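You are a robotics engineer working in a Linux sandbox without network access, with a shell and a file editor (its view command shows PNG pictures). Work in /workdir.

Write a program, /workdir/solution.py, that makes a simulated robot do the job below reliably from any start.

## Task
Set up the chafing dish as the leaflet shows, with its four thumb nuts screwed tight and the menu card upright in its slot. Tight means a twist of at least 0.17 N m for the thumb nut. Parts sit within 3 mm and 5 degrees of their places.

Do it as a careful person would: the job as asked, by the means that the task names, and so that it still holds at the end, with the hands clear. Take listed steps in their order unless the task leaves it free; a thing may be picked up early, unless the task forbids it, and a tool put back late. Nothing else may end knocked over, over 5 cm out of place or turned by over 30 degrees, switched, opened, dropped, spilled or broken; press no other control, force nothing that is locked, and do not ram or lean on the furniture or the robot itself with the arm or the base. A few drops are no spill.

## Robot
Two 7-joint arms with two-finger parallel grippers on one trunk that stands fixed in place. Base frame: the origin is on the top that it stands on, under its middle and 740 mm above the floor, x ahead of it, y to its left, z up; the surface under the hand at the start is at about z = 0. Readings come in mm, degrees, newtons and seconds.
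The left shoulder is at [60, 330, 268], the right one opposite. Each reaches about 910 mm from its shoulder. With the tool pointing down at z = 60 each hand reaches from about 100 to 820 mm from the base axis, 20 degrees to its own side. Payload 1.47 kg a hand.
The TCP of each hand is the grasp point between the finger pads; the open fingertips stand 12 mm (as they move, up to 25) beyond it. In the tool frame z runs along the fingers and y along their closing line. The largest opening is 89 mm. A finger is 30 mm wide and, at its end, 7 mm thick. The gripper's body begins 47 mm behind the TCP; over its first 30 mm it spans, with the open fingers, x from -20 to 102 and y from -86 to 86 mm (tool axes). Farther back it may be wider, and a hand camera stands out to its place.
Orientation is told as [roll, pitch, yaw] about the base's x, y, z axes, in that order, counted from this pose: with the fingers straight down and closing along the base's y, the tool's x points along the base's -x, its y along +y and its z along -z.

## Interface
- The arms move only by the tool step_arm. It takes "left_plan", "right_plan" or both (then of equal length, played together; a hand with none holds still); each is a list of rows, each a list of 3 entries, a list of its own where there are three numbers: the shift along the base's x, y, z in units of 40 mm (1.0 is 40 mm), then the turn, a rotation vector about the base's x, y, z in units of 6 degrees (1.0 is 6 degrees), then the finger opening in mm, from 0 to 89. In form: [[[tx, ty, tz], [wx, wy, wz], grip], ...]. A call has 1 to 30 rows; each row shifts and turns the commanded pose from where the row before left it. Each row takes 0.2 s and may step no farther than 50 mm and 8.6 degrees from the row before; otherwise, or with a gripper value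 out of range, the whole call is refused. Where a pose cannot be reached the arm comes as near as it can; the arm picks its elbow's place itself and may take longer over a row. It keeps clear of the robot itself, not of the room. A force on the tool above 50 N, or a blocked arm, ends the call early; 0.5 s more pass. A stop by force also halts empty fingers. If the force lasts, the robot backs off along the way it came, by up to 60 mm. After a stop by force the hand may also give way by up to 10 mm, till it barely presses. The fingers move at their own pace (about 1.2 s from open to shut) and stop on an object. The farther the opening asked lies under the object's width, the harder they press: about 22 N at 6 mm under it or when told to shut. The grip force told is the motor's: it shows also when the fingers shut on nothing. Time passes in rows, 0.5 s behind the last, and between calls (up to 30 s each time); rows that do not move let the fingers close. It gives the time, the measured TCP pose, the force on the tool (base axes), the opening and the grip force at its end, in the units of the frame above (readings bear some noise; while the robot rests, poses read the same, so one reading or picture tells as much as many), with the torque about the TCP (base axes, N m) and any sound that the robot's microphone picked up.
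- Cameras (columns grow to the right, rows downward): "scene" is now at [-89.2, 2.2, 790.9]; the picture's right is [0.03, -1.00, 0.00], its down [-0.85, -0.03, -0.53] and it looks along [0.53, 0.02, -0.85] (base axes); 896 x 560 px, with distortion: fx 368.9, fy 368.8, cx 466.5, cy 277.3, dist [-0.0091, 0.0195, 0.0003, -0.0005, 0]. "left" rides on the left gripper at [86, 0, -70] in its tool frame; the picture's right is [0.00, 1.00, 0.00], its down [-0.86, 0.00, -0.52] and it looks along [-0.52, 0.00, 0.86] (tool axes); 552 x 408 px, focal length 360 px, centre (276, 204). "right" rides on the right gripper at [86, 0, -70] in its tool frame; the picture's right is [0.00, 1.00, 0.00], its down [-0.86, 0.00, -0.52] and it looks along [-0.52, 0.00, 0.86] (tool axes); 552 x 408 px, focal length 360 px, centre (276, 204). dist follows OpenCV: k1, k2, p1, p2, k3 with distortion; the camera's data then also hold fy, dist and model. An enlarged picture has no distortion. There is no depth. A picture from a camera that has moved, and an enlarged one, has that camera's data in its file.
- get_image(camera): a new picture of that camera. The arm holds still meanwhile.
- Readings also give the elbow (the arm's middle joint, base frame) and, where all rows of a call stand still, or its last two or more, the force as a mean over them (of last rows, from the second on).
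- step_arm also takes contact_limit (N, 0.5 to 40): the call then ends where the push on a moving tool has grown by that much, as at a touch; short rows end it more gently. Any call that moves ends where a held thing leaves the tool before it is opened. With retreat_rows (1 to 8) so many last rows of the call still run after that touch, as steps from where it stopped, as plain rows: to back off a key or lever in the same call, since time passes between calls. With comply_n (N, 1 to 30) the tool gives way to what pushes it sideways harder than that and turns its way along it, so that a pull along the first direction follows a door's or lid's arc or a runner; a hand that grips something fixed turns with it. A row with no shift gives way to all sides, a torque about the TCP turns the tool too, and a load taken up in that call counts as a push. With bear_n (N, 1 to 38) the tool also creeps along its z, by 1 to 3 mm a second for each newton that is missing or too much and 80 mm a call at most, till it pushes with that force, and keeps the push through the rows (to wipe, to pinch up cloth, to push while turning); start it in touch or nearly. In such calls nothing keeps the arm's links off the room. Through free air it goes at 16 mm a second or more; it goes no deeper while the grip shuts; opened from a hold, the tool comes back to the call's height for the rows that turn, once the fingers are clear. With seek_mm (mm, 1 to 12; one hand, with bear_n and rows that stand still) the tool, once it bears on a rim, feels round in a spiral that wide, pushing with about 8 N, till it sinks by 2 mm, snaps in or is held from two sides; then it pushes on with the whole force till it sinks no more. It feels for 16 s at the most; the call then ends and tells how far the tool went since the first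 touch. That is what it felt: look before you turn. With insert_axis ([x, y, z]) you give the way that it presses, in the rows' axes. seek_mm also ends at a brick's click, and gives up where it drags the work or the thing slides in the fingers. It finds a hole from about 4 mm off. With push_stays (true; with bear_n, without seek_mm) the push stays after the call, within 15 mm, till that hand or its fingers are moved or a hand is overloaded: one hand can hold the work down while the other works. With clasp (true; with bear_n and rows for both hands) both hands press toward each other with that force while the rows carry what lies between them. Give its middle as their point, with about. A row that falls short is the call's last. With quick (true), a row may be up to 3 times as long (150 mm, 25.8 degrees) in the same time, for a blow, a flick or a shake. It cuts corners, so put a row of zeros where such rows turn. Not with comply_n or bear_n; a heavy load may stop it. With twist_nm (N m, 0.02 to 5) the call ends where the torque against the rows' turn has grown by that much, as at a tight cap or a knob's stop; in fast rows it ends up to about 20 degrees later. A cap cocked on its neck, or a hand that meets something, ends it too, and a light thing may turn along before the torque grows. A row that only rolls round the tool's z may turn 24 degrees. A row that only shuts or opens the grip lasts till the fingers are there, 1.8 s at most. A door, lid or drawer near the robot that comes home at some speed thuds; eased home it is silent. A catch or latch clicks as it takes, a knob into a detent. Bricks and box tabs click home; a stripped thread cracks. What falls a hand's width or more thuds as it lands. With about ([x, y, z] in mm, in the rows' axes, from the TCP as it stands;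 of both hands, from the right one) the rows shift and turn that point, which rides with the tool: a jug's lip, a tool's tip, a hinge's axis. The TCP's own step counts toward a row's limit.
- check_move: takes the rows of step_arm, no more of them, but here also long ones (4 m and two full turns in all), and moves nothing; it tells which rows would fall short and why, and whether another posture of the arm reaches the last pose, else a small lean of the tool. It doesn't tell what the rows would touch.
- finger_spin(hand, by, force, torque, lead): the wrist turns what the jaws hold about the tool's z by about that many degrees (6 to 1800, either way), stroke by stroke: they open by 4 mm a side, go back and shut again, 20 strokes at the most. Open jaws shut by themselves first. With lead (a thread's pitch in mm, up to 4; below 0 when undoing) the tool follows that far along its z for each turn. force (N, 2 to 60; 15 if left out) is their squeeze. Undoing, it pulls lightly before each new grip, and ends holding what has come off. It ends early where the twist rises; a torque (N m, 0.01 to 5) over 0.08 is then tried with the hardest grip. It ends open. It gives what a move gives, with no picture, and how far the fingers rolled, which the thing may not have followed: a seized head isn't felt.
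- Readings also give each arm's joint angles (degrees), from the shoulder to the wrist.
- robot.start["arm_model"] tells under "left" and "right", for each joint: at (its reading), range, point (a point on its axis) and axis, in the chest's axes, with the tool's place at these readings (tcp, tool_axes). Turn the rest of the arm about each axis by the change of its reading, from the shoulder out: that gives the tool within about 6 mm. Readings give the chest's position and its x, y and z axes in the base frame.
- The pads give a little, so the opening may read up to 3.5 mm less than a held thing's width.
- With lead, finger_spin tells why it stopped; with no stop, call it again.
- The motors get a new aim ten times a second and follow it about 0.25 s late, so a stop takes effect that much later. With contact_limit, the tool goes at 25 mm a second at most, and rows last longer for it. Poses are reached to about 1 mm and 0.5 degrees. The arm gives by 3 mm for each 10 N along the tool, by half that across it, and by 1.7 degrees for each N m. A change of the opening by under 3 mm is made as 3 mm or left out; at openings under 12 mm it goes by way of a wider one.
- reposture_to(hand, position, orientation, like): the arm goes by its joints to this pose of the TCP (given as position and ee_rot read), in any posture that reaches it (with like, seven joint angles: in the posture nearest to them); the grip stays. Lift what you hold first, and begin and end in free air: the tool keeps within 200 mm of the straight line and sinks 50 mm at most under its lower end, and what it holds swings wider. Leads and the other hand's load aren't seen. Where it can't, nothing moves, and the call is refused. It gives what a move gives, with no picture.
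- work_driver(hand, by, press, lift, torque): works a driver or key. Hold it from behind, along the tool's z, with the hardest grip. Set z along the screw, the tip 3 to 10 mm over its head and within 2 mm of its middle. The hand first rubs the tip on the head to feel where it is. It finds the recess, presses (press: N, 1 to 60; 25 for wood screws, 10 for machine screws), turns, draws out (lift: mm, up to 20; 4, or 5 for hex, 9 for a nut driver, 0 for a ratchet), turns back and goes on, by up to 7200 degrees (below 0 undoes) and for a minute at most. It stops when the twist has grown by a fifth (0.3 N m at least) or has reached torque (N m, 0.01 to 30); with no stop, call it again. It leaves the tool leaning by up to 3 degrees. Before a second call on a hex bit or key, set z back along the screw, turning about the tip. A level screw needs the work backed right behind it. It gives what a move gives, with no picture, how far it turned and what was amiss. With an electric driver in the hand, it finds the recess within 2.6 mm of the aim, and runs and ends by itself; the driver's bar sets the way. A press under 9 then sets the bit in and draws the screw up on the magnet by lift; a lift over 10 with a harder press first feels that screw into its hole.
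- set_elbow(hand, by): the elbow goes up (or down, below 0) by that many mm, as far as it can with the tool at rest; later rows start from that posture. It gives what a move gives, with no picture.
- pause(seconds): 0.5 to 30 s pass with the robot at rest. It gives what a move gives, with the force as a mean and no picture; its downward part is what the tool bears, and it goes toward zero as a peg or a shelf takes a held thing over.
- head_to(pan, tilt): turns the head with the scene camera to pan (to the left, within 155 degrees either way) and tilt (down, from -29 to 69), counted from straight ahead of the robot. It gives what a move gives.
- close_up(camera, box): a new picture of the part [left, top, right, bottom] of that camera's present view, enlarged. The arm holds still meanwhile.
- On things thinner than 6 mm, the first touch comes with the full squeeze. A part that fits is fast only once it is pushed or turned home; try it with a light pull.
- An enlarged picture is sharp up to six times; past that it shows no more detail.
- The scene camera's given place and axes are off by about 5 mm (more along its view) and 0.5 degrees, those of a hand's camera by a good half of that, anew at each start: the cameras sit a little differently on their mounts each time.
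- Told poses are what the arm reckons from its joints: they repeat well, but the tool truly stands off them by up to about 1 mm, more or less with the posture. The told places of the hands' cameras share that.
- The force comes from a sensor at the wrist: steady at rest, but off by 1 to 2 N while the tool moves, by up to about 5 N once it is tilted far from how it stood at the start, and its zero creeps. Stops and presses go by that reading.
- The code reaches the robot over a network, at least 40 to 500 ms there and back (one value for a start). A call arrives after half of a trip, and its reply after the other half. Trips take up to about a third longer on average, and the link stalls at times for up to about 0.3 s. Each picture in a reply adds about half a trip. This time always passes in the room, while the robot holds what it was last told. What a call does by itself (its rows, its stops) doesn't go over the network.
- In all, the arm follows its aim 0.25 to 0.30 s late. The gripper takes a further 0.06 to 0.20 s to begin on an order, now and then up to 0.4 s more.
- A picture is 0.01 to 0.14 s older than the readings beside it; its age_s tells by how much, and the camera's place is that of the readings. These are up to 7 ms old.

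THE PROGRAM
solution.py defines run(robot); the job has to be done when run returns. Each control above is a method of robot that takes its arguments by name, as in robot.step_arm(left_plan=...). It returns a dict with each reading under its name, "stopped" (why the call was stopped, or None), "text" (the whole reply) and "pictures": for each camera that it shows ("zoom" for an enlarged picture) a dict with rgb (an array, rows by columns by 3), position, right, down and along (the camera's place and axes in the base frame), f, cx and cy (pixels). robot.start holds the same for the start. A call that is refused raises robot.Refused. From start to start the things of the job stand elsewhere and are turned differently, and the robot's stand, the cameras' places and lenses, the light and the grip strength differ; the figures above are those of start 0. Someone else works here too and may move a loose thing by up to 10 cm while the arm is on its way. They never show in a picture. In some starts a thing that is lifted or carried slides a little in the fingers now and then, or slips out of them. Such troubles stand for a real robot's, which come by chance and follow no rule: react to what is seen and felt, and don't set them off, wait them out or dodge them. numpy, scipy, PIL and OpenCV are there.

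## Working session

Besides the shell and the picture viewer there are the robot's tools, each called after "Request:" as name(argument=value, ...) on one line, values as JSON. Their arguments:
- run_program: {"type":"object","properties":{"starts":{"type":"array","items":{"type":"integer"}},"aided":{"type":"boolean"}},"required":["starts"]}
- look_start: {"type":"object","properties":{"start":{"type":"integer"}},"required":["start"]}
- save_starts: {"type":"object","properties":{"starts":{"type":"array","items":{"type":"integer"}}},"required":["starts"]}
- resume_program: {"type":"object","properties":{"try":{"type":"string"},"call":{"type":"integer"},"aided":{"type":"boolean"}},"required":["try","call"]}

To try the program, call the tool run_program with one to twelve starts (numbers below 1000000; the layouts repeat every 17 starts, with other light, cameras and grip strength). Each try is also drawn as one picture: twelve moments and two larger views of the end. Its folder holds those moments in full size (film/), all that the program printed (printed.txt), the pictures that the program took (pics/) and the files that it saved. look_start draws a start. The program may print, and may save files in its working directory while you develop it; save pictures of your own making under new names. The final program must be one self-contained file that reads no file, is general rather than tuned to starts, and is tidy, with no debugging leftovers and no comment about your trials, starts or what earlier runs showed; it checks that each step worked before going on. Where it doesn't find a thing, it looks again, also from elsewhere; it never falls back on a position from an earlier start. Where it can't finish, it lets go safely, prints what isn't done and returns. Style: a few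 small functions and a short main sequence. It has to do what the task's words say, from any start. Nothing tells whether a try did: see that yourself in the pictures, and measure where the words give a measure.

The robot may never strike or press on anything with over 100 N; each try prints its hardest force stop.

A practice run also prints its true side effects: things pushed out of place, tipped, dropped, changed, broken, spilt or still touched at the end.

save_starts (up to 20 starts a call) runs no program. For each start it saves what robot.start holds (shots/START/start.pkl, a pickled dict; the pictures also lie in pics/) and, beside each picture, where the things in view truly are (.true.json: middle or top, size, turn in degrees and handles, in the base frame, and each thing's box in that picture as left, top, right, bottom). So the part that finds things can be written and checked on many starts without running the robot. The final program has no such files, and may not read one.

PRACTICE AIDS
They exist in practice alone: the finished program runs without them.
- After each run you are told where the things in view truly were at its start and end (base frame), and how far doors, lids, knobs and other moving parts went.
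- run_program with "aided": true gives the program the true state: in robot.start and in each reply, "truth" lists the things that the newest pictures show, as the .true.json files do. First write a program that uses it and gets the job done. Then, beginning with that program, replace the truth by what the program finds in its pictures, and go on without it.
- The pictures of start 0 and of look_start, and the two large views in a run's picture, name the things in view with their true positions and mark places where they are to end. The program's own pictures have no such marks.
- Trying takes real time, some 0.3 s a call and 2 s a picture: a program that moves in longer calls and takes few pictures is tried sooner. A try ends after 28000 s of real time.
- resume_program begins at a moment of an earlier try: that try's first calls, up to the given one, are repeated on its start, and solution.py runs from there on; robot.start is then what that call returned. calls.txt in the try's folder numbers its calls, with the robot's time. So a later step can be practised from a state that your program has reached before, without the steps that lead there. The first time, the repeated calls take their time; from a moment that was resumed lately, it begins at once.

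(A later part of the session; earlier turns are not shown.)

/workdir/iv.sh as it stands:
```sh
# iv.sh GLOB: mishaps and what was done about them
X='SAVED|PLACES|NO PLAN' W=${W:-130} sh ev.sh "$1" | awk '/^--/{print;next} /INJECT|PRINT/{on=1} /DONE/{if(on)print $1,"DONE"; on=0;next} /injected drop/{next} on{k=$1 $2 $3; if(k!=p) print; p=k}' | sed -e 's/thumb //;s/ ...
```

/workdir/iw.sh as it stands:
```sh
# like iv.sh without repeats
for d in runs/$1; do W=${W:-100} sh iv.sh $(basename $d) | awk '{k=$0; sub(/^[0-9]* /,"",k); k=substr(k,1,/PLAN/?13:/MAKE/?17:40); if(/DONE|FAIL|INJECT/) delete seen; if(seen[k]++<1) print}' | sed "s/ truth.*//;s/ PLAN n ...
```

View /workdir/runs/044_start216/o/0022.jpg

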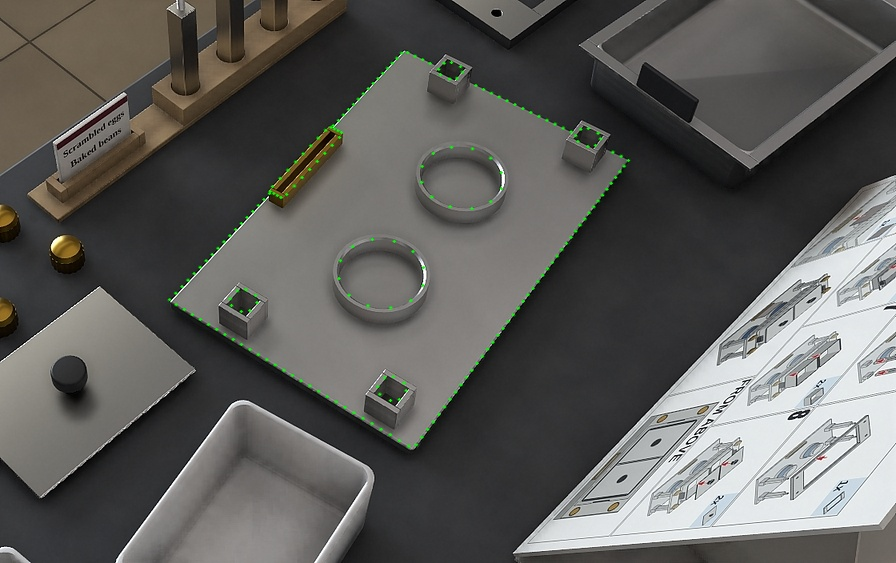

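View /workdir/runs/044_start216/o/0018.jpg

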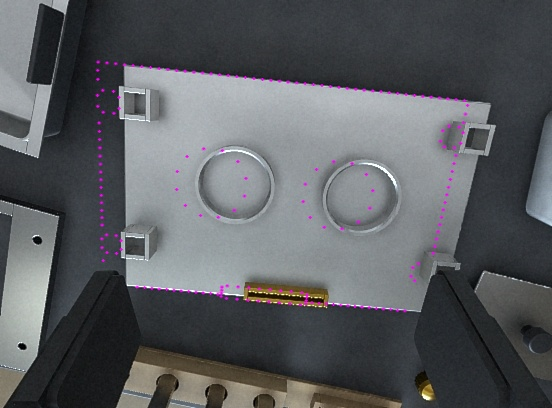

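```bash
cd /workdir; for r in runs/04[34]_start* runs/03[46]_start*; do echo -n "$r: "; grep -m1 'fit burner tray' $r/log.txt | cut -c20-150; done; sh iw.sh '044*' | cut -c1-150 | head -80
```

```text
runs/043_start199: 1 OK q0.81 n185 (524.2 -120.0 -3.4|-0.4 -0.1 144.0) d [ 1.87 -2.82 -3.36] [ 0.38 -0.16 -0.16] err[ 0.6 -1.2 -3.3] yaw-0.0 tilt0 0.0
runs/043_start200: 1 OK q0.87 n194 (541.6 96.0 -1.6|-0.1 0.1 84.2) d [11.34 -5.72 -1.62] [-0.09 -0.11 -0.13] err[ 1.5  1.9 -1.6] yaw0.2 tilt0 0.1s
runs/043_start203: 1 OK q0.84 n185 (541.9 -91.7 -1.1|-0.4 0.2 140.0) d [ 0.6  -0.22 -1.14] [ 0.13 -0.39  0.13] err[-0.1 -2.3 -1.1] yaw-0.0 tilt0 0.0s
runs/043_start204: 1 OK q0.81 n183 (518.2 -126.4 1.1|-0.6 0.2 137.9) d [4.14 7.78 1.06] [ 0.31 -0.6  -0.13] err[0.4 0.7 1.2] yaw-0.1 tilt0 0.1s
runs/043_start209: 1 OK q0.84 n178 (530.1 110.8 2.0|0.2 0.0 90.8) d [-10.01  -5.86   1.97] [-0.01  0.22 -0.15] err[-1.8 -2.1  1.9] yaw-0.2 tilt0 0.1s
runs/043_start211: 1 OK q0.84 n196 (524.8 -103.7 -2.4|-0.3 0.2 136.5) d [-2.85 -8.12 -2.42] [ 0.09 -0.34 -0.26] err[ 1.2 -0.7 -2.4] yaw0.5 tilt0 0.0s
runs/044_start212: 1 OK q0.81 n180 (559.9 -90.5 -1.3|-0.1 -0.0 140.6) d [-1.52  3.43 -1.29] [ 0.13 -0.08  0.02] err[ 0.9  3.9 -1.3] yaw0.6 tilt0 0.0s
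runs/044_start213: 1 OK q0.80 n197 (520.4 -105.5 -9.7|-0.2 0.0 127.9) d [ 4.81 -2.36 -9.72] [ 0.07 -0.14 -0.34] err[ 1.   3.2 -9.7] yaw-0.1 tilt0 0.1s
runs/044_start214: 1 OK q0.85 n194 (564.6 -98.3 -2.6|-0.1 0.0 134.7) d [ 6.08 -3.08 -2.56] [ 0.08 -0.11  0.03] err[-0.7 -0.6 -2.5] yaw-0.3 tilt0 0.1s
runs/044_start215: 1 OK q0.81 n196 (531.4 -104.9 -3.5|-0.2 -0.1 133.5) d [ -9.41 -11.99  -3.45] [ 0.16 -0.07 -0.62] err[ 0.4  0.6 -3.4] yaw-0.5 tilt0 
runs/044_start216: 1 FAIL q0.17 n180 (540.2 -130.6 3.5|0.2 -0.1 144.0) d [-1.61 -6.42  3.51] [-0.09  0.14  0.13] err[ 16.7 -11.7   3.5] yaw0.0 tilt0 1
runs/044_start217: 1 OK q0.83 n184 (539.6 91.6 -0.8|-0.3 0.3 83.5) d [-6.42  8.3  -0.78] [-0.38 -0.21 -0.06] err[-0.5 -2.5 -0.7] yaw-0.5 tilt0 0.2s
runs/044_start218: 1 OK q0.84 n197 (529.4 -125.4 -1.2|-0.4 0.2 130.7) d [ 6.32 -1.54 -1.18] [ 0.12 -0.46 -0.26] err[ 0.6 -1.3 -1.1] yaw-0.3 tilt0 0.1s
runs/044_start220: 1 OK q0.77 n184 (540.6 -89.5 4.5|0.1 -0.2 139.4) d [-4.06 -4.28  4.51] [ 0.    0.22 -0.66] err[-1.2 -0.1  4.5] yaw-0.6 tilt0 0.1s
runs/044_start221: 1 OK q0.84 n184 (517.5 -122.9 -2.5|-0.5 -0.0 138.1) d [-6.51 -1.17 -2.49] [ 0.38 -0.32 -0.29] err[-0.3  4.2 -2.4] yaw0.1 tilt0 0.1s
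runs/044_start222: 1 OK q0.87 n176 (555.9 109.2 5.9|-0.2 0.0 88.2) d [  4.18 -15.28   5.86] [-0.02 -0.2  -0.75] err[-0.2  0.8  5.9] yaw0.2 tilt0 0.2s
runs/044_start223: 1 OK q0.80 n184 (512.5 -97.7 0.4|0.0 0.2 134.5) d [-0.61 10.29  0.38] [-0.18 -0.16  0.26] err[-1.8  1.1  0.4] yaw0.5 tilt0 0.3s
runs/044_start224: 1 OK q0.86 n191 (514.5 -123.9 -3.5|-0.3 0.1 132.4) d [-2.87  6.16 -3.51] [ 0.13 -0.31  0.56] err[-1.5  1.5 -3.4] yaw0.4 tilt0 0.1s
runs/034_start136: 1 OK q0.80 n190 (521.2 -128.1 6.1|-0.2 0.3 138.2) d [ 0.42 -5.85  6.06] [-0.08 -0.36 -0.24] err[ 3.5 -0.9  6.1] yaw0.2 tilt0 0.2s
runs/034_start139: 1 OK q0.82 n197 (514.8 -127.9 -7.0|-0.1 0.1 131.8) d [ 5.18  1.07 -7.03] [-0.02 -0.14 -0.24] err[-1.1 -2.5 -7. ] yaw-0.2 tilt0 0.0s
runs/034_start143: 1 OK q0.84 n195 (520.3 -102.0 -0.3|-0.4 -0.0 136.5) d [-6.46 -6.53 -0.33] [ 0.29 -0.24 -0.38] err[-3.2  0.9 -0.3] yaw0.5 tilt0 0.1s
runs/034_start144: 1 OK q0.82 n184 (558.6 -93.7 -0.0|-0.2 -0.0 140.5) d [ 1.87  3.7  -0.05] [ 0.17 -0.1   0.3 ] err[-0.5  0.7 -0. ] yaw0.5 tilt0 0.0s
runs/034_start145: 1 OK q0.84 n197 (522.1 -110.5 -1.0|-0.1 0.2 128.0) d [ 6.49 -8.19 -1.01] [-0.13 -0.19  0.26] err[ 2.7 -1.7 -1. ] yaw0.0 tilt0 0.1s
runs/034_start148: 1 OK q0.75 n181 (527.0 -119.4 -1.0|-0.1 0.4 143.7) d [-4.05  2.98 -1.02] [-0.15 -0.43 -0.3 ] err[ 3.4 -0.5 -1. ] yaw-0.3 tilt0 0.0s
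runs/034_start149: 1 OK q0.83 n187 (540.7 94.9 -1.0|0.1 0.1 83.9) d [ 1.66 -0.18 -1.  ] [-0.05  0.11  0.23] err[ 0.7  0.8 -1. ] yaw-0.1 tilt0 0.0s
runs/034_start150: 1 OK q0.82 n197 (527.0 -125.5 -0.8|-0.6 0.1 130.4) d [ 5.29 -5.94 -0.8 ] [ 0.29 -0.51 -0.47] err[-1.8 -1.4 -0.7] yaw-0.6 tilt0 0.0s
runs/036_start156: 1 OK q0.86 n193 (514.7 -124.9 0.1|-0.4 -0.2 132.0) d [-5.68 -0.79  0.06] [ 0.37 -0.16 -0.71] err[-1.1  0.4  0.1] yaw-0.0 tilt0 0.0s
runs/036_start157: 1 OK q0.80 n179 (548.6 -92.6 4.3|-0.0 -0.1 139.2) d [-1.03  7.95  4.31] [0.08 0.07 0.4 ] err[-0.2  1.7  4.3] yaw0.2 tilt0 0.0s
runs/036_start159: 1 OK q0.81 n197 (529.2 -103.5 -4.4|-0.0 -0.1 133.6) d [ 2.22 -0.71 -4.42] [0.11 0.09 0.17] err[-1.8 -2.  -4.4] yaw0.6 tilt0 0.0s
runs/036_start160: 1 OK q0.82 n193 (524.7 -102.5 1.4|-0.1 -0.2 136.3) d [ 9.49 -2.04  1.38] [ 0.24  0.05 -0.02] err[1.3 0.4 1.4] yaw0.3 tilt0 0.0s
runs/036_start161: 1 OK q0.78 n182 (556.3 -90.5 -5.9|-0.4 -0.2 140.7) d [-6.73  9.   -5.87] [ 0.46 -0.12  0.09] err[-2.8  3.9 -5.8] yaw0.7 tilt0 0.2s
runs/036_start163: 1 OK q0.86 n192 (563.5 -100.5 4.1|-0.3 0.0 134.6) d [-5.38 -5.42  4.08] [ 0.24 -0.25 -0.02] err[-1.7 -2.8  4.1] yaw-0.4 tilt0 0.0s
runs/036_start169: 1 OK q0.78 n191 (536.6 -89.8 -1.0|-0.4 -0.3 139.7) d [-1.65 -4.88 -1.03] [ 0.49 -0.01  0.14] err[-5.3 -0.6 -1. ] yaw-0.3 tilt0 0.0s
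runs/036_start170: 1 OK q0.77 n192 (517.4 -128.9 -1.4|0.2 -0.1 138.1) d [ 7.95 -3.07 -1.4 ] [-0.09  0.17  0.46] err[-0.2 -1.6 -1.4] yaw0.1 tilt0 0.0s
-- 044_start212;276 pan frame has slipped;292 MAKE pan frame [ 862 -265 6] 2 q0.91 [ 864.9 -265.8 5.8] lean0;292 PLAN pan frame right 102 (-132.2 -3.6
-- 044_start213;399 left hand was stop row 3 (left hand): the held thing left the tool; the;419 MAKE nut [744 -18 10] 3 NONE;429 MAKE nut [481 40 139]
-- 044_start214;290 pan frame has slipped;306 MAKE pan frame [ 830 -288 6] 2 q1.03 [ 833.7 -288.1 6.1] lean0;306 PLAN pan frame right 41 (132.2 1.8 27
-- 044_start215;
-- 044_start216;
-- 044_start217;
-- 044_start218;251 pan frame has slipped;267 MAKE pan frame [ 893 -468 10] 2 q0.99 [ 846.1 -398 42.9] lean25;268 PLAN pan frame right 93 (132.2 17.1 
-- 044_start220;276 pan frame has slipped;291 MAKE pan frame [ 796 -474 45] 3 q0.89 [ 793.3 -434.1 36.4] lean15;293 PLAN pan frame right 71 (132.2 3.6
-- 044_start221;138 leg doesn't go in;177 DONE;
-- 044_start222;209 leg has slipped;226 MAKE leg [727 18 60] 3 q0.95 [729.3 13.8 65.4] lean1;226 PLAN leg left 28 (4.1 0 92.9|0 24 0) [ 28 40 0 73 -16
-- 044_start223;146 leg is not where it should be;162 MAKE leg [638 41 66] 3 q0.76 [709.5 6.1 60.1] lean32;162 PLAN leg left 65 (-7.4 0 106.9|0 48 180
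-- 044_start224;312 pan frame has slipped;328 MAKE pan frame [ 817 -537 10] 3 q0.89 [ 750.7 -469.1 30.8] lean16;329 PLAN pan frame right 339 (132.2 5.
```

```bash
cd /workdir; cat iw.sh; sh iw.sh '044*' | cut -c1-900
```

```text
# like iv.sh without repeats
for d in runs/$1; do W=${W:-100} sh iv.sh $(basename $d) | awk '{k=$0; sub(/^[0-9]* /,"",k); k=substr(k,1,/PLAN/?13:/MAKE/?17:40); if(/DONE|FAIL|INJECT/) delete seen; if(seen[k]++<1) print}' | sed "s/ truth.*//;s/ PLAN nut \(left\|right\) \([0-9]*\) .*/ plan \1 \2/;s/PRINT the //;s/|[^)]*)$/)/" | grep -v "${V:-card}" | tr '\n' ';'; echo; done
-- 044_start212;276 pan frame has slipped;292 MAKE pan frame [ 862 -265 6] 2 q0.91 [ 864.9 -265.8 5.8] lean0;292 PLAN pan frame right 102 (-132.2 -3.6 28.5|0 24 -90) [ 22 45 -20 77 40 47 -63];336 DONE;663 dish lid has slipped;676 MAKE dish lid [363 169 16] 3 q1.05 [363.5 169.9 14.9] lean0;676 PLAN dish lid right 7 (0 0 38.9|0 0 -120) [59 27 0 96 -0 57 -5];704 DONE;
-- 044_start213;399 left hand was stop row 3 (left hand): the held thing left the tool; the;419 MAKE nut [744 -18 10] 3 NONE;429 MAKE nut [481 40 139] 3 q1.11 [588.9 50 12.7] lean87;430 plan left 77;479 DONE;
-- 044_start214;290 pan frame has slipped;306 MAKE pan frame [ 830 -288 6] 2 q1.03 [ 833.7 -288.1 6.1] lean0;306 PLAN pan frame right 41 (132.2 1.8 27|0 12 90) [ 23 44 -20 76 26 55 -51];353 DONE;
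-- 044_start215;
-- 044_start216;
-- 044_start217;
-- 044_start218;251 pan frame has slipped;267 MAKE pan frame [ 893 -468 10] 2 q0.99 [ 846.1 -398 42.9] lean25;268 PLAN pan frame right 93 (132.2 17.1 28.7|-0 36 90) [ 4 59 0 40 2 70 -12];341 DONE;
-- 044_start220;276 pan frame has slipped;291 MAKE pan frame [ 796 -474 45] 3 q0.89 [ 793.3 -434.1 36.4] lean15;293 PLAN pan frame right 71 (132.2 3.6 19.8|-0 24 90) [ 11 55 -20 51 20 68 -7];334 DONE;
-- 044_start221;138 leg doesn't go in;177 DONE;
-- 044_start222;209 leg has slipped;226 MAKE leg [727 18 60] 3 q0.95 [729.3 13.8 65.4] lean1;226 PLAN leg left 28 (4.1 0 92.9|0 24 0) [ 28 40 0 73 -16 47 39];255 DONE;
-- 044_start223;146 leg is not where it should be;162 MAKE leg [638 41 66] 3 q0.76 [709.5 6.1 60.1] lean32;162 PLAN leg left 65 (-7.4 0 106.9|0 48 180) [ 17 46 0 63 27 56 -21];194 DONE;
-- 044_start224;312 pan frame has slipped;328 MAKE pan frame [ 817 -537 10] 3 q0.89 [ 750.7 -469.1 30.8] lean16;329 PLAN pan frame right 339 (132.2 5.1 28.7|-0 36 90) [ 23 36 -30 91 29 39 -22];427 DONE;611 right arm has no free path;632 PLAN water pan right 9 (116 0 72.6|0 0 90) [ 37 -7 0 120 0 67 -5];704 DONE;946 DONE;
```

```bash
cd /workdir; cat src/g_handling.py
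```

```text
# ---------------------------------------------------------------- taking and setting down

RISE = 100
UNWOUND = -35                                       # from this angle, the right wrist can turn on by half a turn
PRESS = {"insert_axis": [0, 0, -1]}
ASIDE = ((0, 0), (0, 0), (1.2, 0.5), (-1.2, -0.5), (-0.5, 1.2), (0.5, -1.2))


@dataclass
class Seat:
    """Where a part belongs on its base, and how deep it goes in."""
    kind: Kind
    base: Part
    local: np.ndarray
    depth: float
    slack: float                                    # a touch higher than this over the seat is on its rim

    @property
    def pose(self):
        return self.base.pose @ self.local

    @property
    def rise(self):
        return self.depth + headroom(self.kind)


@dataclass
class Plan:
    cost: float
    arm: Arm
    part: Part
    hold: Hold
    joints: np.ndarray


def headroom(kind):
    """How high over a surface a part is brought before it is lowered."""
    return max(60, kind.droop + 25)


def blindness(T):
    """A cost for tool poses in which the hand's camera looks too far off the plumb line to see what is under it."""
    return max(0, 130 - lean(T @ CAMERA)) * 0.6


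def effort(arm, part, goal, start, end):
    """A cost for turning the joints and the part on its way to `goal`; a nut needs room for the wrist to turn on."""
    cramped = max(0, arm.side * end[6] - UNWOUND) * (part.kind is NUT)
    return abs(end - start).max() / 40 + norm(turn_between(part.pose, goal)) * part.kind.size / 1000 + cramped / 4


def plan_move(cell, parts, goal, rise, holds=None, turning=True):
    """The easiest way to take one of these parts that also serves to set it down at `goal`; None if there is none."""
    kind, best, known = parts[0].kind, None, {}
    rooms = {(arm, held): arm.room(but=parts * held) for arm in cell.arms for held in (False, True)}

    def access(arm, T, gap, height, held):
        key = arm, gap, (T.round(2) + 0.0).tobytes()
        if key not in known:
            known[key] = arm.access(T, gap, height, rooms[arm, held])
        return known[key]

    for hold, arm, part in product(sorted(holds or kind.holds, key=attrgetter("cost")), cell.arms, parts):
        if best and hold.cost >= best.cost:
            break
        take = access(arm, part.pose @ hold.outside, hold.width + hold.berth, RISE, False)
        for end in [goal @ pose(yaw=yaw) for yaw in turns_of(kind) if take and (turning or not yaw)]:
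            put = access(arm, end @ hold.grasp, hold.width + 9, rise, True)
            if put:
                cost = hold.cost + take.cost + put.cost + effort(arm, part, end, take.joints, put.joints)
                cost += sum(blindness(T @ hold.grasp) for T in (part.pose, end))
                if not best or cost < best.cost:
                    best = Plan(cost, arm, part, hold, take.joints)
    return best


def glide(arm, T, **options):
    stopped = arm.slide(T, **options)
    if stopped:
        raise Trouble(f"the {arm.name} hand was stopped: {stopped}")


def settle(arm, goal, size, slack, limit=8):
    """Takes what the fingers hold to about `slack` from pose `goal`; small steps are halved, as they overshoot."""
    glide(arm, goal @ inv(arm.carried), contact_limit=limit)
    for enough in np.linspace(slack, max(slack, 0.9), 10):
        held = arm.tool @ arm.carried
        miss, turn, middle = (goal - held)[:2, 3], turn_between(held, goal), pose(*held[:3, 3])
        turn *= abs(turn) > 110 * enough / max(size, 80)
        if norm(miss) < enough and not turn.any():
            break
        glide(arm, middle @ from_twist(0.55 * np.r_[miss, 0, turn]) @ inv(middle) @ arm.tool)


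def finger_axes(arm):
    """Upright axes at the pads, with y along the closing line."""
    line = arm.tool[:3, 1]
    ahead = np.cross(line, [0, 0, 1]) / norm(line[:2])
    return from_axes(ahead, line, np.cross(ahead, line), apply(arm.tool, [0, 0, 12]))


def aligned(cell, picture):
    """The picture, with its camera's place corrected so that it shows the stand where that is known to be."""
    stand = cell.group(cell.tray)
    fit(stand, [picture], FIXED, None, cell.solids(but=stand), 3, [3, 3, 4, 0.2, 0.2, 0.2])
    return picture


def head_views(cell, part):
    """The head's picture of a part at the stand; none of a nut, which it shows too coarsely."""
    return [] if part.kind is NUT else [aligned(cell, cell.look(part.corners))]


def check_load(arm, more=()):
    """Sees whether the part still lies in the fingers as it did, and if not, how it lies now."""
    cell, part, axes = arm.cell, arm.load, finger_axes(arm)
    pictures = [arm.look(part.corners)] + head_views(cell, part) + [aligned(cell, picture) for picture in more]
    solids, small = cell.solids(but=[part]), part.kind.size < 100
    best = fit([part], pictures, np.full(6, 0.1), solids=solids, reach=2)
    best.quality += 0.1 * small
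    slips = (product((0, 10, 20, 30, 40), [0], (0, -12, 12)) if small
             else product([0], (0, -6, 6, -12, 12, -18, 18, -24, 24), (0, -7, 7, -16, 16)))
    slips = [axes @ pose(0, 0, -sunk, 0, pitch, roll) @ inv(axes) for sunk, roll, pitch in slips]
    for starts, enough in ((slips[:1], 1), (slips[1:], 0.72)):
        best = best_fit(best, [part], starts, enough, pictures, [1.5, 0.3, 5, 3, 6, 2], axes, solids, 8)
    if not is_sure(part.kind, best, 0.9):
        raise Trouble(f"it can't be seen how the {part.kind.name} lies in the fingers")
    part.pose = best.move @ part.pose
    arm.carried = inv(arm.tool) @ part.pose


def is_gone(cell, parts):
    """Whether the head has a view of where these parts should be, and doesn't see them there."""
    seen = fit(parts, [cell.look(parts[0].corners)], NEAR, None, cell.solids(but=parts), 3)
    return seen.count > 40 and not is_sure(parts[0].kind, seen, 0.75)


def follow(cell, part, picture, reach):
    """Refits the part, and moves what is on it along; tells whether the picture shows it."""
    found = refit(cell, [part], [picture], reach=reach)
    if found:
        move_all([other for other in cell.parts if other.base is part], found.move)
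    return found is not None


def approach(plan):
    """Brings the open fingers down round the part, following it by eye; for the card, which may lean, its rack."""
    cell, arm, part, hold, large = plan.arm.cell, plan.arm, plan.part, plan.hold, plan.part.kind.size > 200
    guide = part.base if part.kind is CARD and part.base else part
    tips = apply(part.pose @ hold.outside, oblong(30, 0, fingertip(hold.width)))
    height = np.clip(part.corners[:, 2].max() - tips[:, 2].min() + 10, 0, RISE - 20)
    if large and not follow(cell, part, overlook(arm, part), 12):
        raise missing(part)
    arm.travel(plan.joints)
    arm.stay(gap=max(hold.width + 30, 70))
    for reach in (3, 3, 3) if large else (12, 5, 5, 5):
        if not follow(cell, guide, arm.look(guide.corners), reach) and (not large or is_gone(cell, [part])):
            break
        target = backed(part.pose @ hold.outside, height)
        if distance(arm.tool, target) < 3:
            return glide(arm, part.pose @ hold.grasp, contact_limit=6)
        glide(arm, target, gap=hold.width + hold.berth, contact_limit=10 if lean(part.pose) > 1 else None)
    raise missing(guide)


def lift(arm):
    """Lifts the load straight up till it is free of what is round it."""
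    (middle, half), room = arm.load.kind.box, arm.room()
    if arm.load.kind is LEG and 5 < lean(arm.load.pose) < 40:
        glide(arm, shifted(arm.tool, *20 * arm.load.pose[:3, 2]), pace=8, contact_limit=15)
    points = points_in([(arm.load.pose @ pose(*middle), half)])
    height = next((z for z in range(35, 150, 15) if room.clearance(points + [0, 0, z]) > 12), 150)
    glide(arm, shifted(arm.tool, z=height + arm.load.kind.droop), pace=12, contact_limit=30)


def is_upended(cell, nut, picture, quality):
    """Whether a nut that fits a close picture this well lies the other way up than was thought."""
    return quality < max(0.65, fit([Part(NUT, nut.pose @ NUT.twins[0])], [picture], solids=cell.solids([nut])).quality)


def grip(plan):
    """Shuts the fingers on the part, which they centre between them."""
    arm, part = plan.arm, plan.part
    arm.stay(gap=0)
    arm.width, arm.carried = plan.hold.width, inv(arm.tool) @ part.pose
    arm.carried[1, 3] -= (arm.carried @ plan.hold.grasp)[1, 3]
    part.pose = arm.tool @ arm.carried


def pick(plan):
    cell, arm, part = plan.arm.cell, plan.arm, plan.part
    plan.hold.cost += 12
    approach(plan)
    if part.kind is PAN:                            # its handle is low: the pads need all of it
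        arm.stay(gap=10)
        arm.slide(arm.tool @ pose(z=5), pace=1.5, contact_limit=3)
    grip(plan)
    picture, spread = arm.look(part.corners), [2, 2, 0.01, 0.5, 0.05, 2] if lean(part.pose) < 1 else [2, 2, 1, 3, 1, 3]
    seen = refit(cell, [part], [picture], spread, finger_axes(arm), 4)
    doubtful = part.kind is NUT and lean(part.pose) < 3 and (not seen or is_upended(cell, part, picture, seen.quality))
    if doubtful or abs(arm.read("finger_gap") - arm.width) > (6 if part.kind is NUT else 2.5):
        raise missing(part)
    plan.hold.cost -= 12
    arm.load, arm.carried, part.base = part, inv(arm.tool) @ part.pose, None
    if plan.hold.entry:
        glide(arm, arm.tool @ pose(z=-plan.hold.entry), contact_limit=15)
    lift(arm)


def on_edge(arm, T):
    """A posture that holds the load over pose T nearly on its edge, where it has less leverage; None if there is none."""
    room, grip = arm.room(), pose(*(T @ inv(arm.carried))[:3, 3])
    axis = np.cross(T[:3, 3] - grip[:3, 3], [0, 0, 1])
    inward = -arm.side * np.sign(axis @ grip[:3, 3])
    for angle in (65, 50, 35):
        turn = grip @ from_twist(np.r_[0, 0, 0, angle * axis / norm(axis)]) @ inv(grip)
        way = arm.access(shifted(turn @ T @ inv(arm.carried), z=60), arm.width, 0, room)
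        if way:
            return np.clip(way.joints + np.r_[np.zeros(6), 55 * inward], *LIMITS)
    return None


def way_over(arm, goal, rise):
    """The handiest of the load's like turns for coming down to `goal`, and the posture for it; None if there is none."""
    room, ways = arm.room(), []
    for turn in turns_of(arm.load.kind):
        end = goal @ pose(yaw=turn)
        way = arm.access(end @ inv(arm.carried), arm.width + 5, rise, room, -1.2)
        if way:
            ways.append((way.cost + effort(arm, arm.load, end, arm.joints, way.joints), turn, way.joints))
    return min(ways, key=itemgetter(0))[1:] if ways else None


def carry(arm, goal, rise):
    """Takes the load to `rise` over `goal`, the long frame on its edge; tells by which turn it will sit there."""
    way = way_over(arm, goal, rise)
    if not way:
        raise Trouble(f"the {arm.load.kind.name} can't be set down as it is held")
    turn, joints = way
    if arm.load.kind is FRAME and norm((arm.load.pose - goal)[:2, 3]) > 100:
        for via in [on_edge(arm, levelled(T, goal[2, 3] + rise)) for T in (arm.load.pose, goal @ pose(yaw=turn))]:
            if via is not None and arm.route(via) is not None:
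                arm.travel(via)
    arm.travel(joints)
    return turn


def sight(arm, picture, level):
    """Corrects the place of the stand by how the picture shows its parts up to about this level."""
    cell, stand = arm.cell, arm.cell.group(arm.cell.tray)
    low = [part for part in stand if part.pose[2, 3] < level + 50]
    if arm.load:
        picture.fingers += [(frame, half + 2) for frame, half in arm.load.solids]
    found = refit(cell, low, [picture], STILL, reach=2.5) or refit(cell, low, [picture], NEAR)
    if found:
        move_all([part for part in stand if part not in low], found.move)
    elif is_gone(cell, stand):
        raise missing(cell.tray)
    cell.tray.lost = False


def hover(arm, seat, aside):
    """Brings the load, by eye, to just over its seat; the other hand looks at the frame's far end."""
    turn = carry(arm, seat.pose, seat.rise)
    for height, slack in ((18, 2), (5, 0.4)):
        if seat.kind.droop and arm.read("finger_gap") > arm.width + 3.5:
            set_down(arm, [])
            raise Trouble(f"the {seat.kind.name} has prised the fingers apart and needs a new grip")
        far_end = 2 * arm.load.middle - finger_axes(arm)[:3, 3]
        more = hand_views(arm.cell, far_end, 240) if seat.kind is FRAME and slack < 1 else ()
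        sight(arm, arm.look(), seat.pose[2, 3])
        check_load(arm, more)
        settle(arm, shifted(seat.pose @ pose(yaw=turn), *aside, seat.depth + height), seat.kind.size, slack)


def lower(arm, level, limit=6):
    """Lowers the load till it touches; tells how far over `level` it then is."""
    arm.slide(shifted(arm.tool, z=level - 6 - arm.load.pose[2, 3]), pace=3, contact_limit=limit)
    return arm.load.pose[2, 3] - level


def insert(arm, seat):
    """Lowers the load into its seat, feeling for the way in if it lands on the rim."""
    level = seat.pose[2, 3]
    if lower(arm, level) > seat.slack and lower(arm, level) > seat.slack:
        arm.stay(10, bear_n=8, seek_mm=3, **PRESS)
        arm.slide(shifted(arm.tool, z=3))
        if lower(arm, level) > seat.slack:
            raise Trouble(f"the {seat.kind.name} doesn't go in")


def withdraw(arm):
    """Opens the fingers and draws them back."""
    arm.load = None
    arm.stay(gap=max(arm.opening, arm.read("finger_gap") + 9))
    glide(arm, backed(arm.tool, 25), pace=8)
    glide(arm, shifted(arm.tool, z=RISE - 25), gap=max(arm.opening, 50))


def still_holds(arm):
    """After a mishap: lets the fingers shut, and tells whether the load is still between them."""
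    part, arm.load = arm.load, None
    arm.stay(6)
    if arm.read("finger_gap") > 2:
        arm.load, arm.width = part, min(arm.width, float(arm.read("finger_gap")))
    else:
        part.pose, part.lost = levelled(part.pose), True
    return arm.load is not None


def deliver(arm, seat, enter=insert):
    """Brings the load into its seat, trying afresh if it slides or lands on the rim."""
    cell = arm.cell
    for aside in ASIDE:
        if not way_over(arm, seat.pose, seat.rise):
            break
        try:
            hover(arm, seat, aside)
            return enter(arm, seat)
        except Trouble as trouble:
            if not (arm.load and still_holds(arm)):
                raise
            print(f"Trying again: {trouble}")
        glide(arm, shifted(arm.tool, z=max(10, seat.pose[2, 3] + seat.rise - arm.load.pose[2, 3])), pace=8)
        if cell.tray.lost:
            relocate(cell, cell.tray, [arm.look(), cell.look(area_corners(around(cell.tray.middle, 240)))])
    raise Trouble(f"the {seat.kind.name} can't be brought into its seat")


def free_spots(cell, part, turn=EYE):
    """Poses, nearest first, at which the part has room on the table where something as large has stood."""
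    room = Room(FURNITURE[1:] + cell.solids(but=[part]))
    turned = Part(part.kind, turn @ pose(*-part.kind.box[0]))
    for spot in sorted(cell.spots, key=lambda spot: norm(spot.middle - part.middle)):
        placed = turned.moved(shifted(spot.pose, z=-turned.corners[:, 2].min()))
        if spot.kind.size > 0.9 * part.kind.size and room.clearance(points_in(placed.solids)) > 10:
            yield placed.pose


def set_down(arm, goals):
    """Puts the load on the table at the first of the poses that the arm can reach, or else on what is under it."""
    part, goal = arm.load, next((T for T in goals if way_over(arm, T, headroom(arm.load.kind))), None)
    if goal is not None:
        carry(arm, goal, headroom(part.kind))
    lower(arm, -30)
    withdraw(arm)
    part.lost = True


def clear_hands(cell):
    """Frees the hands of what they hold and takes them away from things."""
    for arm in cell.arms:
        if arm.load and still_holds(arm):
            set_down(arm, free_spots(cell, arm.load))
        if arm.room().clearance(*placed_balls(arm.side, arm.joints, hand_balls(arm.opening))) < 20:
            withdraw(arm)
        arm.park()


def bother(cell, part, seat):
    """The cost of the easiest way to bring the part to its seat."""
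    plan = plan_move(cell, [part], seat.pose, seat.rise)
    return plan.cost if plan else 999


def plan_drag(cell, part, goal):
    return plan_move(cell, [part], goal, RISE, part.kind.drags, False)


def drag(plan, goal):
    """Slides a part, without lifting it, by as much as it lies off `goal`."""
    arm, part, move = plan.arm, plan.part, goal @ inv(plan.part.pose)
    approach(plan)
    part.lost = True
    goal = move @ part.pose
    grip(plan)
    with suppress(Trouble):
        settle(arm, goal, part.kind.size, 0.6, 25)
    part.pose = levelled(arm.tool @ arm.carried, goal[2, 3])
    withdraw(arm)


def on_table(cell, part):
    """Whether the part is about within the ground between the robot and where things first stood."""
    things = cell.spots + [cell.tray] + cell.of(EASEL)
    ground = np.vstack([thing.corners for thing in things] + [oblong(200, 800, 0, 100)])
    ground = cv2.convexHull(ground[:, :2].astype("f"))
    return all(cv2.pointPolygonTest(ground, corner, True) > -48 for corner in part.corners[:, :2].tolist())


def ease(cell, part, shifts, cost):
    """Slides a part by that one of the shifts which lessens cost() most; tells whether any was worth it."""
    start, others, ways = part.pose, cell.solids(but=[part]), []
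    worth = cost() - 12
    for x, y in shifts if worth > 25 else ():
        moved = [part.moved(pose(k * x, k * y, 4.5)) for k in (0.5, 1)]
        if all(gap_between(one.solids, others) > 4 and on_table(cell, one) for one in moved):
            part.pose = goal = shifted(start, x, y)
            price, part.pose = cost() + np.hypot(x, y) / 20, start
            if price < worth and (plan := plan_drag(cell, part, goal)):
                ways.append((price + plan.cost / 2, plan, goal))
    if ways:
        _, plan, goal = min(ways, key=itemgetter(0))
        drag(plan, goal)
        part.lost = not refit(cell, [part], [overlook(plan.arm, part)], reach=12)
    return bool(ways)


def relay(cell, part, seat):
    """Takes a part that lies awkwardly to a pose on the table that is better for it; tells whether there was one."""
    rooms = [(arm, arm.room()) for arm in cell.arms]
    holds = [hold for hold in part.kind.holds + (scooping(part) if part.kind is NUT else [])
             if any(arm.access(part.pose @ hold.grasp, hold.width + hold.berth, 0, room) for arm, room in rooms)]
    turns = [EYE] + [pose(yaw=yaw, pitch=90) for yaw in range(0, 360, 45) if part.kind.topples > 90]
    for goal in [T for turn in turns for T in list(free_spots(cell, part, turn))[:3]] if holds else ():
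        plan = plan_move(cell, [part], goal, headroom(part.kind), holds)
        if plan and plan_move(cell, [Part(part.kind, goal)], seat.pose, seat.rise):
            pick(plan)
            set_down(plan.arm, [goal])
            return True
    return False
```

```bash
cd /workdir; cat src/h_steps.py src/i_job.py
```

```text
# ---------------------------------------------------------------- the steps

TIGHT = 0.27
LOOSE_FITS = (PAN, DISH, LID)                       # their seats don't centre them
SHIFTS = [point[:2] for far in (30, 50, 70) for point in circle(far, 0)[::3]]


def loose_parts(cell, kind):
    return [part for part in cell.of(kind) if part.root is not cell.tray]


def draw_nearer(cell, part, seat):
    """Slides a large part to where it is easier to take; for the frame, the pan is slid out of its way first."""
    if part.kind is FRAME and bother(cell, part, seat) > 120:
        for pan in loose_parts(cell, PAN):
            ease(cell, pan, SHIFTS, lambda: 2 * max(0, 80 - gap_between(pan.solids, part.solids)))
    if ease(cell, part, SHIFTS, lambda: bother(cell, part, seat)):
        review(cell)


def fetch(cell, seat):
    """Takes up a part for the seat, one that has fallen on other things first; tells which arm has it."""
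    complete(cell, [seat.kind])
    for part in loose_parts(cell, seat.kind):
        if part.kind.size > 200 and part.pose[2, 3] < 1:
            draw_nearer(cell, part, seat)
    for _ in range(4):
        loose = loose_parts(cell, seat.kind)
        astray = [part for part in loose if not part.base and (part.pose[2, 3] > 1 or lean(part.pose) > 1)]
        for parts in filter(None, [[part] for part in astray] + [[part for part in loose if part not in astray]]):
            plan = plan_move(cell, parts, seat.pose, seat.rise)
            if plan:
                pick(plan)
                return plan.arm
            if relay(cell, parts[0], seat):
                review(cell)
                break
        else:
            break
    for part in loose_parts(cell, seat.kind)[:1]:
        part.lost = True
    raise Trouble(f"no {seat.kind.name} can be brought to its place")


def lies_in(part, seat, slack, tilt=4, high=3):
    """Whether the part lies in the seat: within `slack` sideways, twice as many degrees turned, `tilt` and `high`."""
    miss = inv(nearest_like(part.kind, seat.pose, part.pose)) @ part.pose
    return (norm(miss[:2, 3]) < slack and abs(miss[2, 3]) < high and lean(miss) < tilt
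            and abs(heading(miss[:3, 0])) < 2 * slack)


def note_seated(part, seat):
    """Notes the part as seated; one that fits loosely is taken to be where it was seen."""
    goal = nearest_like(part.kind, seat.pose, part.pose)
    part.pose = levelled(part.pose, goal[2, 3]) if part.kind in LOOSE_FITS else goal
    part.base, part.lost = seat.base, False


def gauge(cell, part, picture):
    """Measures in one picture just how the tray, the frame and a part on them lie to each other."""
    stand = cell.group(cell.tray)
    for body in [[part]] + [[one for one in stand if one.kind in kinds] for kinds in ((FRAME, NUT), (TRAY, CAN))]:
        refit(cell, body, [picture], STILL, reach=2)


def inspect(arm, seat, part):
    """Sees that the part has gone into its seat, and just where it sits."""
    cell, part.pose, part.base = arm.cell, nearest_like(part.kind, seat.pose, part.pose), None
    picture = overlook(arm, part, cell.tray.pose[:3, 1]) if part.kind.size > 100 else arm.look()
    sight(arm, picture, seat.pose[2, 3])
    pictures = [arm.look(part.corners) if part.kind is NUT else picture] + head_views(cell, part)
    found = refit(cell, [part], pictures, [2, 2, 0.5, 0.3, 0.3, 2])
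    if not (found and lies_in(part, seat, 6) and (found.quality > 0.6 or part.kind in (CAN, LEG, NUT))):
        raise missing(part)
    if part.kind in LOOSE_FITS:
        part.pose = levelled(part.pose, seat.pose[2, 3])
        gauge(cell, part, picture)


def centre(cell, seat, part):
    """Slides a part that fits loosely till it is near both the middle of its seat and its place on the tray."""
    x, _, z = (inv(cell.tray.pose) @ seat.pose)[:3, 3]
    seats = seat, replace(seat, base=cell.tray, local=pose(53 * round(x / 53), 0, z))
    while part.nudges < 5 and not all(lies_in(part, one, 1.4 + 0.2 * part.nudges) for one in seats):
        part.nudges += 1
        goal = levelled(sum(nearest_like(part.kind, one.pose, part.pose) for one in seats) / 2, part.pose[2, 3])
        plan = plan_drag(cell, part, goal)
        if plan:
            cell.park(but=plan.arm)
            drag(plan, goal)
            inspect(plan.arm, seat, part)


def put_part(cell, seat):
    part = next((part for part in loose_parts(cell, seat.kind) if lies_in(part, seat, 6, 2.5)), None)
    if not part:
        arm = fetch(cell, seat)
        part = arm.load
        deliver(arm, seat)
        part.lost = True
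        withdraw(arm)
        inspect(arm, seat, part)
    if part.kind in LOOSE_FITS:
        centre(cell, seat, part)
    note_seated(part, seat)


def spin_tight(arm, seat):
    """Spins the nut between the fingers down its stud till it is tight, unwinding the wrist for each go."""
    upright, unwound = seat.pose @ from_above(0, 0, 5, 0, 24.5)[4].grasp, min(UNWOUND, arm.side * arm.joints[6])
    for _ in range(6):
        back, level = arm.side * arm.joints[6] - unwound, max(arm.tool[2, 3], upright[2, 3])
        for _ in range(2 if back > 15 else 0):
            glide(arm, pose(*seat.pose[:2, 3], level, heading(-arm.tool[:3, 0]) + back / 2) @ DOWN)
        reply = arm.order("finger_spin", hand=arm.name, by=1080, force=15, torque=TIGHT, lead=1)
        arm.opening = float(arm.read("finger_gap"))
        if "torque asked" in (reply["stopped"] or ""):
            return
    raise Trouble("the thumb nut doesn't get tight")


def put_nut(cell, seat):
    start = Seat(NUT, seat.base, seat.local @ pose(z=6), 3, 2.2)
    nut, arm = next((nut for nut in loose_parts(cell, NUT) if lies_in(nut, start, 8, 10, 8)), None), None
    if not nut:
        arm = fetch(cell, start)
        nut = arm.load
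        deliver(arm, start)
        arm.load, nut.lost = None, True
        if lean(arm.tool @ DOWN) > 3:
            withdraw(arm)
            arm.park()
            arm = None
    if not arm:
        nut.pose = levelled(start.pose, np.clip(nut.pose[2, 3], seat.pose[2, 3], start.pose[2, 3]))
        plan = plan_move(cell, [nut], nut.pose, RISE, [hold for hold in NUT.holds if lean(hold.grasp @ DOWN) < 1], False)
        if not plan:
            raise Trouble("the thumb nut can't be reached from straight above")
        approach(plan)
        arm = plan.arm
    spin_tight(arm, seat)
    withdraw(arm)
    inspect(arm, seat, nut)
    note_seated(nut, seat)


def beside_slot(cell, y, z, gap):
    """Brings a hand to the slot's side of the stand, the fingers' narrow sides at y and their tips at z on the tray."""
    ways = []
    for arm, tilt in product(cell.arms, range(-28, 9, 4)):
        local = pose(0, y, z, 90, tilt) @ DOWN @ pose(x=15.5, z=-fingertip(gap))
        way = arm.access(cell.tray.pose @ local, gap, 60, arm.room())
        if way:
            ways.append((way.cost + abs(tilt) + 10 * arm.parked, arm, local, way.joints))
    if not ways:
        raise Trouble("the slot's side of the stand can't be reached")
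    _, arm, local, joints = min(ways, key=itemgetter(0))
    cell.park(but=arm)
    arm.travel(joints)
    arm.stay(gap=gap)
    sight(arm, arm.look(), 0)
    glide(arm, cell.tray.pose @ local, contact_limit=4)
    return arm


def along_tray(arm, x=0, y=0, z=0):
    return shifted(arm.tool, *arm.cell.tray.pose[:3, :3] @ [x, y, z])


def leaning_seat(cell):
    """The cost and the seat of wedging the card in its slot, leaning out for the hand to clear the frame."""
    ways = []
    for angle in (15, 17, 19):
        sunk = (4.8 - 4 * np.cos(np.radians(angle))) / np.sin(np.radians(angle))
        local = SLOT @ pose(y=-2.4, z=12, roll=angle) @ pose(y=2, z=-sunk)
        seat = Seat(CARD, cell.tray, shifted(local, y=0.7), sunk, 1)
        ways.append((bother(cell, cell.of(CARD)[0], seat) + angle, seat))
    return min(ways, key=itemgetter(0))


def set_tray(cell):
    """Draws the empty tray nearer by its rings if its slot would be hard to reach with the frame on."""
    def cost():
        cell.parts.append(Part(FRAME, cell.tray.pose @ pose(z=112)))
        price = leaning_seat(cell)[0]
        cell.parts.pop()
        return price

    if cost() > 70:
        ease(cell, cell.tray, [38 * cell.tray.pose[:2, 1]], cost)


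def wedge(arm, seat):
    """Lowers the leaning card into the slot's mouth."""
    if lower(arm, seat.pose[2, 3], 3) > seat.slack:
        arm.slide(along_tray(arm, y=-2), pace=0.5, bear_n=3, **PRESS)


def stand_up(arm):
    """Pushes the leaning card upright and then down; tells whether it has gone to the slot's bottom."""
    arm.slide(along_tray(arm, y=21), pace=1.5, contact_limit=3)
    for y, z in ((-5, 0), (0, 25), (18, 0)):
        glide(arm, along_tray(arm, 0, y, z))
    arm.slide(along_tray(arm, z=-22), pace=2, contact_limit=4)
    return arm.tool[2, 3] - fingertip(arm.opening) < 70


def jog(arm):
    """Nudges the card, which stands between the open fingers, off either end of its slot."""
    ends = [along_tray(arm, x) for x in (-11.5, 11.5, 0)]
    for T in ends:
        arm.slide(T, pace=1.5, contact_limit=2)


def put_card(cell, seat):
    """Leans the card into the slot's mouth, as the frame leaves the hand no room over it, then pushes it upright."""
    card = cell.of(CARD)[0]
    if not lies_in(card, seat, 15, 30, 15):
        leaning = leaning_seat(cell)[1]
        arm = fetch(cell, leaning)
        deliver(arm, leaning, wedge)
        card.lost = True
        withdraw(arm)
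    if not lies_in(card, seat, 3, 4, 2):
        arm = beside_slot(cell, -126, 60, 20)
        card.pose, card.lost = seat.pose, True
        if not stand_up(arm):
            withdraw(arm)
            arm = beside_slot(cell, -99, 31, 89)
            jog(arm)
        withdraw(arm)
        inspect(arm, seat, card)
    note_seated(card, seat)


# ---------------------------------------------------------------- the job

def steps(cell):
    """The seats of each of the leaflet's steps, in its order."""
    tray, frame, pan = cell.tray, cell.of(FRAME)[0], cell.of(PAN)[0]
    yield [Seat(CAN, tray, pose(x, 0, 12), 12, 6) for x in (-55, 55)]
    yield [Seat(LEG, tray, pose(x, y, 12), 22, 5) for x, y in SOCKETS]
    yield [Seat(FRAME, tray, pose(z=112), 21, 7)]
    yield [Seat(NUT, frame, pose(x, y, 12), 9, 7.5) for x, y in SOCKETS]
    yield [Seat(PAN, frame, pose(z=-31), 43, 12)]
    yield [Seat(DISH, pan, pose(x, 0, 4), 66, 11) for x in (-53, 53)]
    yield [Seat(LID, pan, inv(pan.pose) @ dish.pose @ pose(z=56.5), 8, 3.5) for dish in cell.of(DISH)]
    yield [Seat(CARD, tray, SLOT, 12, 2)]


def open_seats(cell):
    """The seats that are not yet filled, in the leaflet's order and the farthest first."""
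    for seats in steps(cell):
        for seat in sorted(seats, key=lambda seat: -norm(seat.pose[:2, 3])):
            if not any(part.base is seat.base and distance(part.pose, seat.pose) < 10 for part in cell.of(seat.kind)):
                yield seat


def persist(cell, step, *arguments):
    """Does a step, starting afresh after each mishap; tells whether it got done."""
    for _ in range(7):
        try:
            clear_hands(cell)
            review(cell)
            step(cell, *arguments)
            return True
        except Trouble as trouble:
            print(f"Trying again: {trouble}")
    return False


def fill(cell, seat):
    if not persist(cell, {NUT: put_nut, CARD: put_card}.get(seat.kind, put_part), seat):
        raise Trouble(f"the {seat.kind.name} doesn't get into its place")


def run(robot):
    cell = Cell(robot)
    try:
        get_ready(cell)
        persist(cell, set_tray)
        while seat := next(open_seats(cell), None):
            fill(cell, seat)
    except Trouble as trouble:
        print(f"Giving up: {trouble}")
        left = [seat.kind for seat in open_seats(cell)] if cell.spots else [CAN, LEG, FRAME, NUT, PAN, DISH, LID, CARD]
        print("Not in place:", ", ".join(kind.name for kind in left))
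    with suppress(Trouble):
        clear_hands(cell)
```

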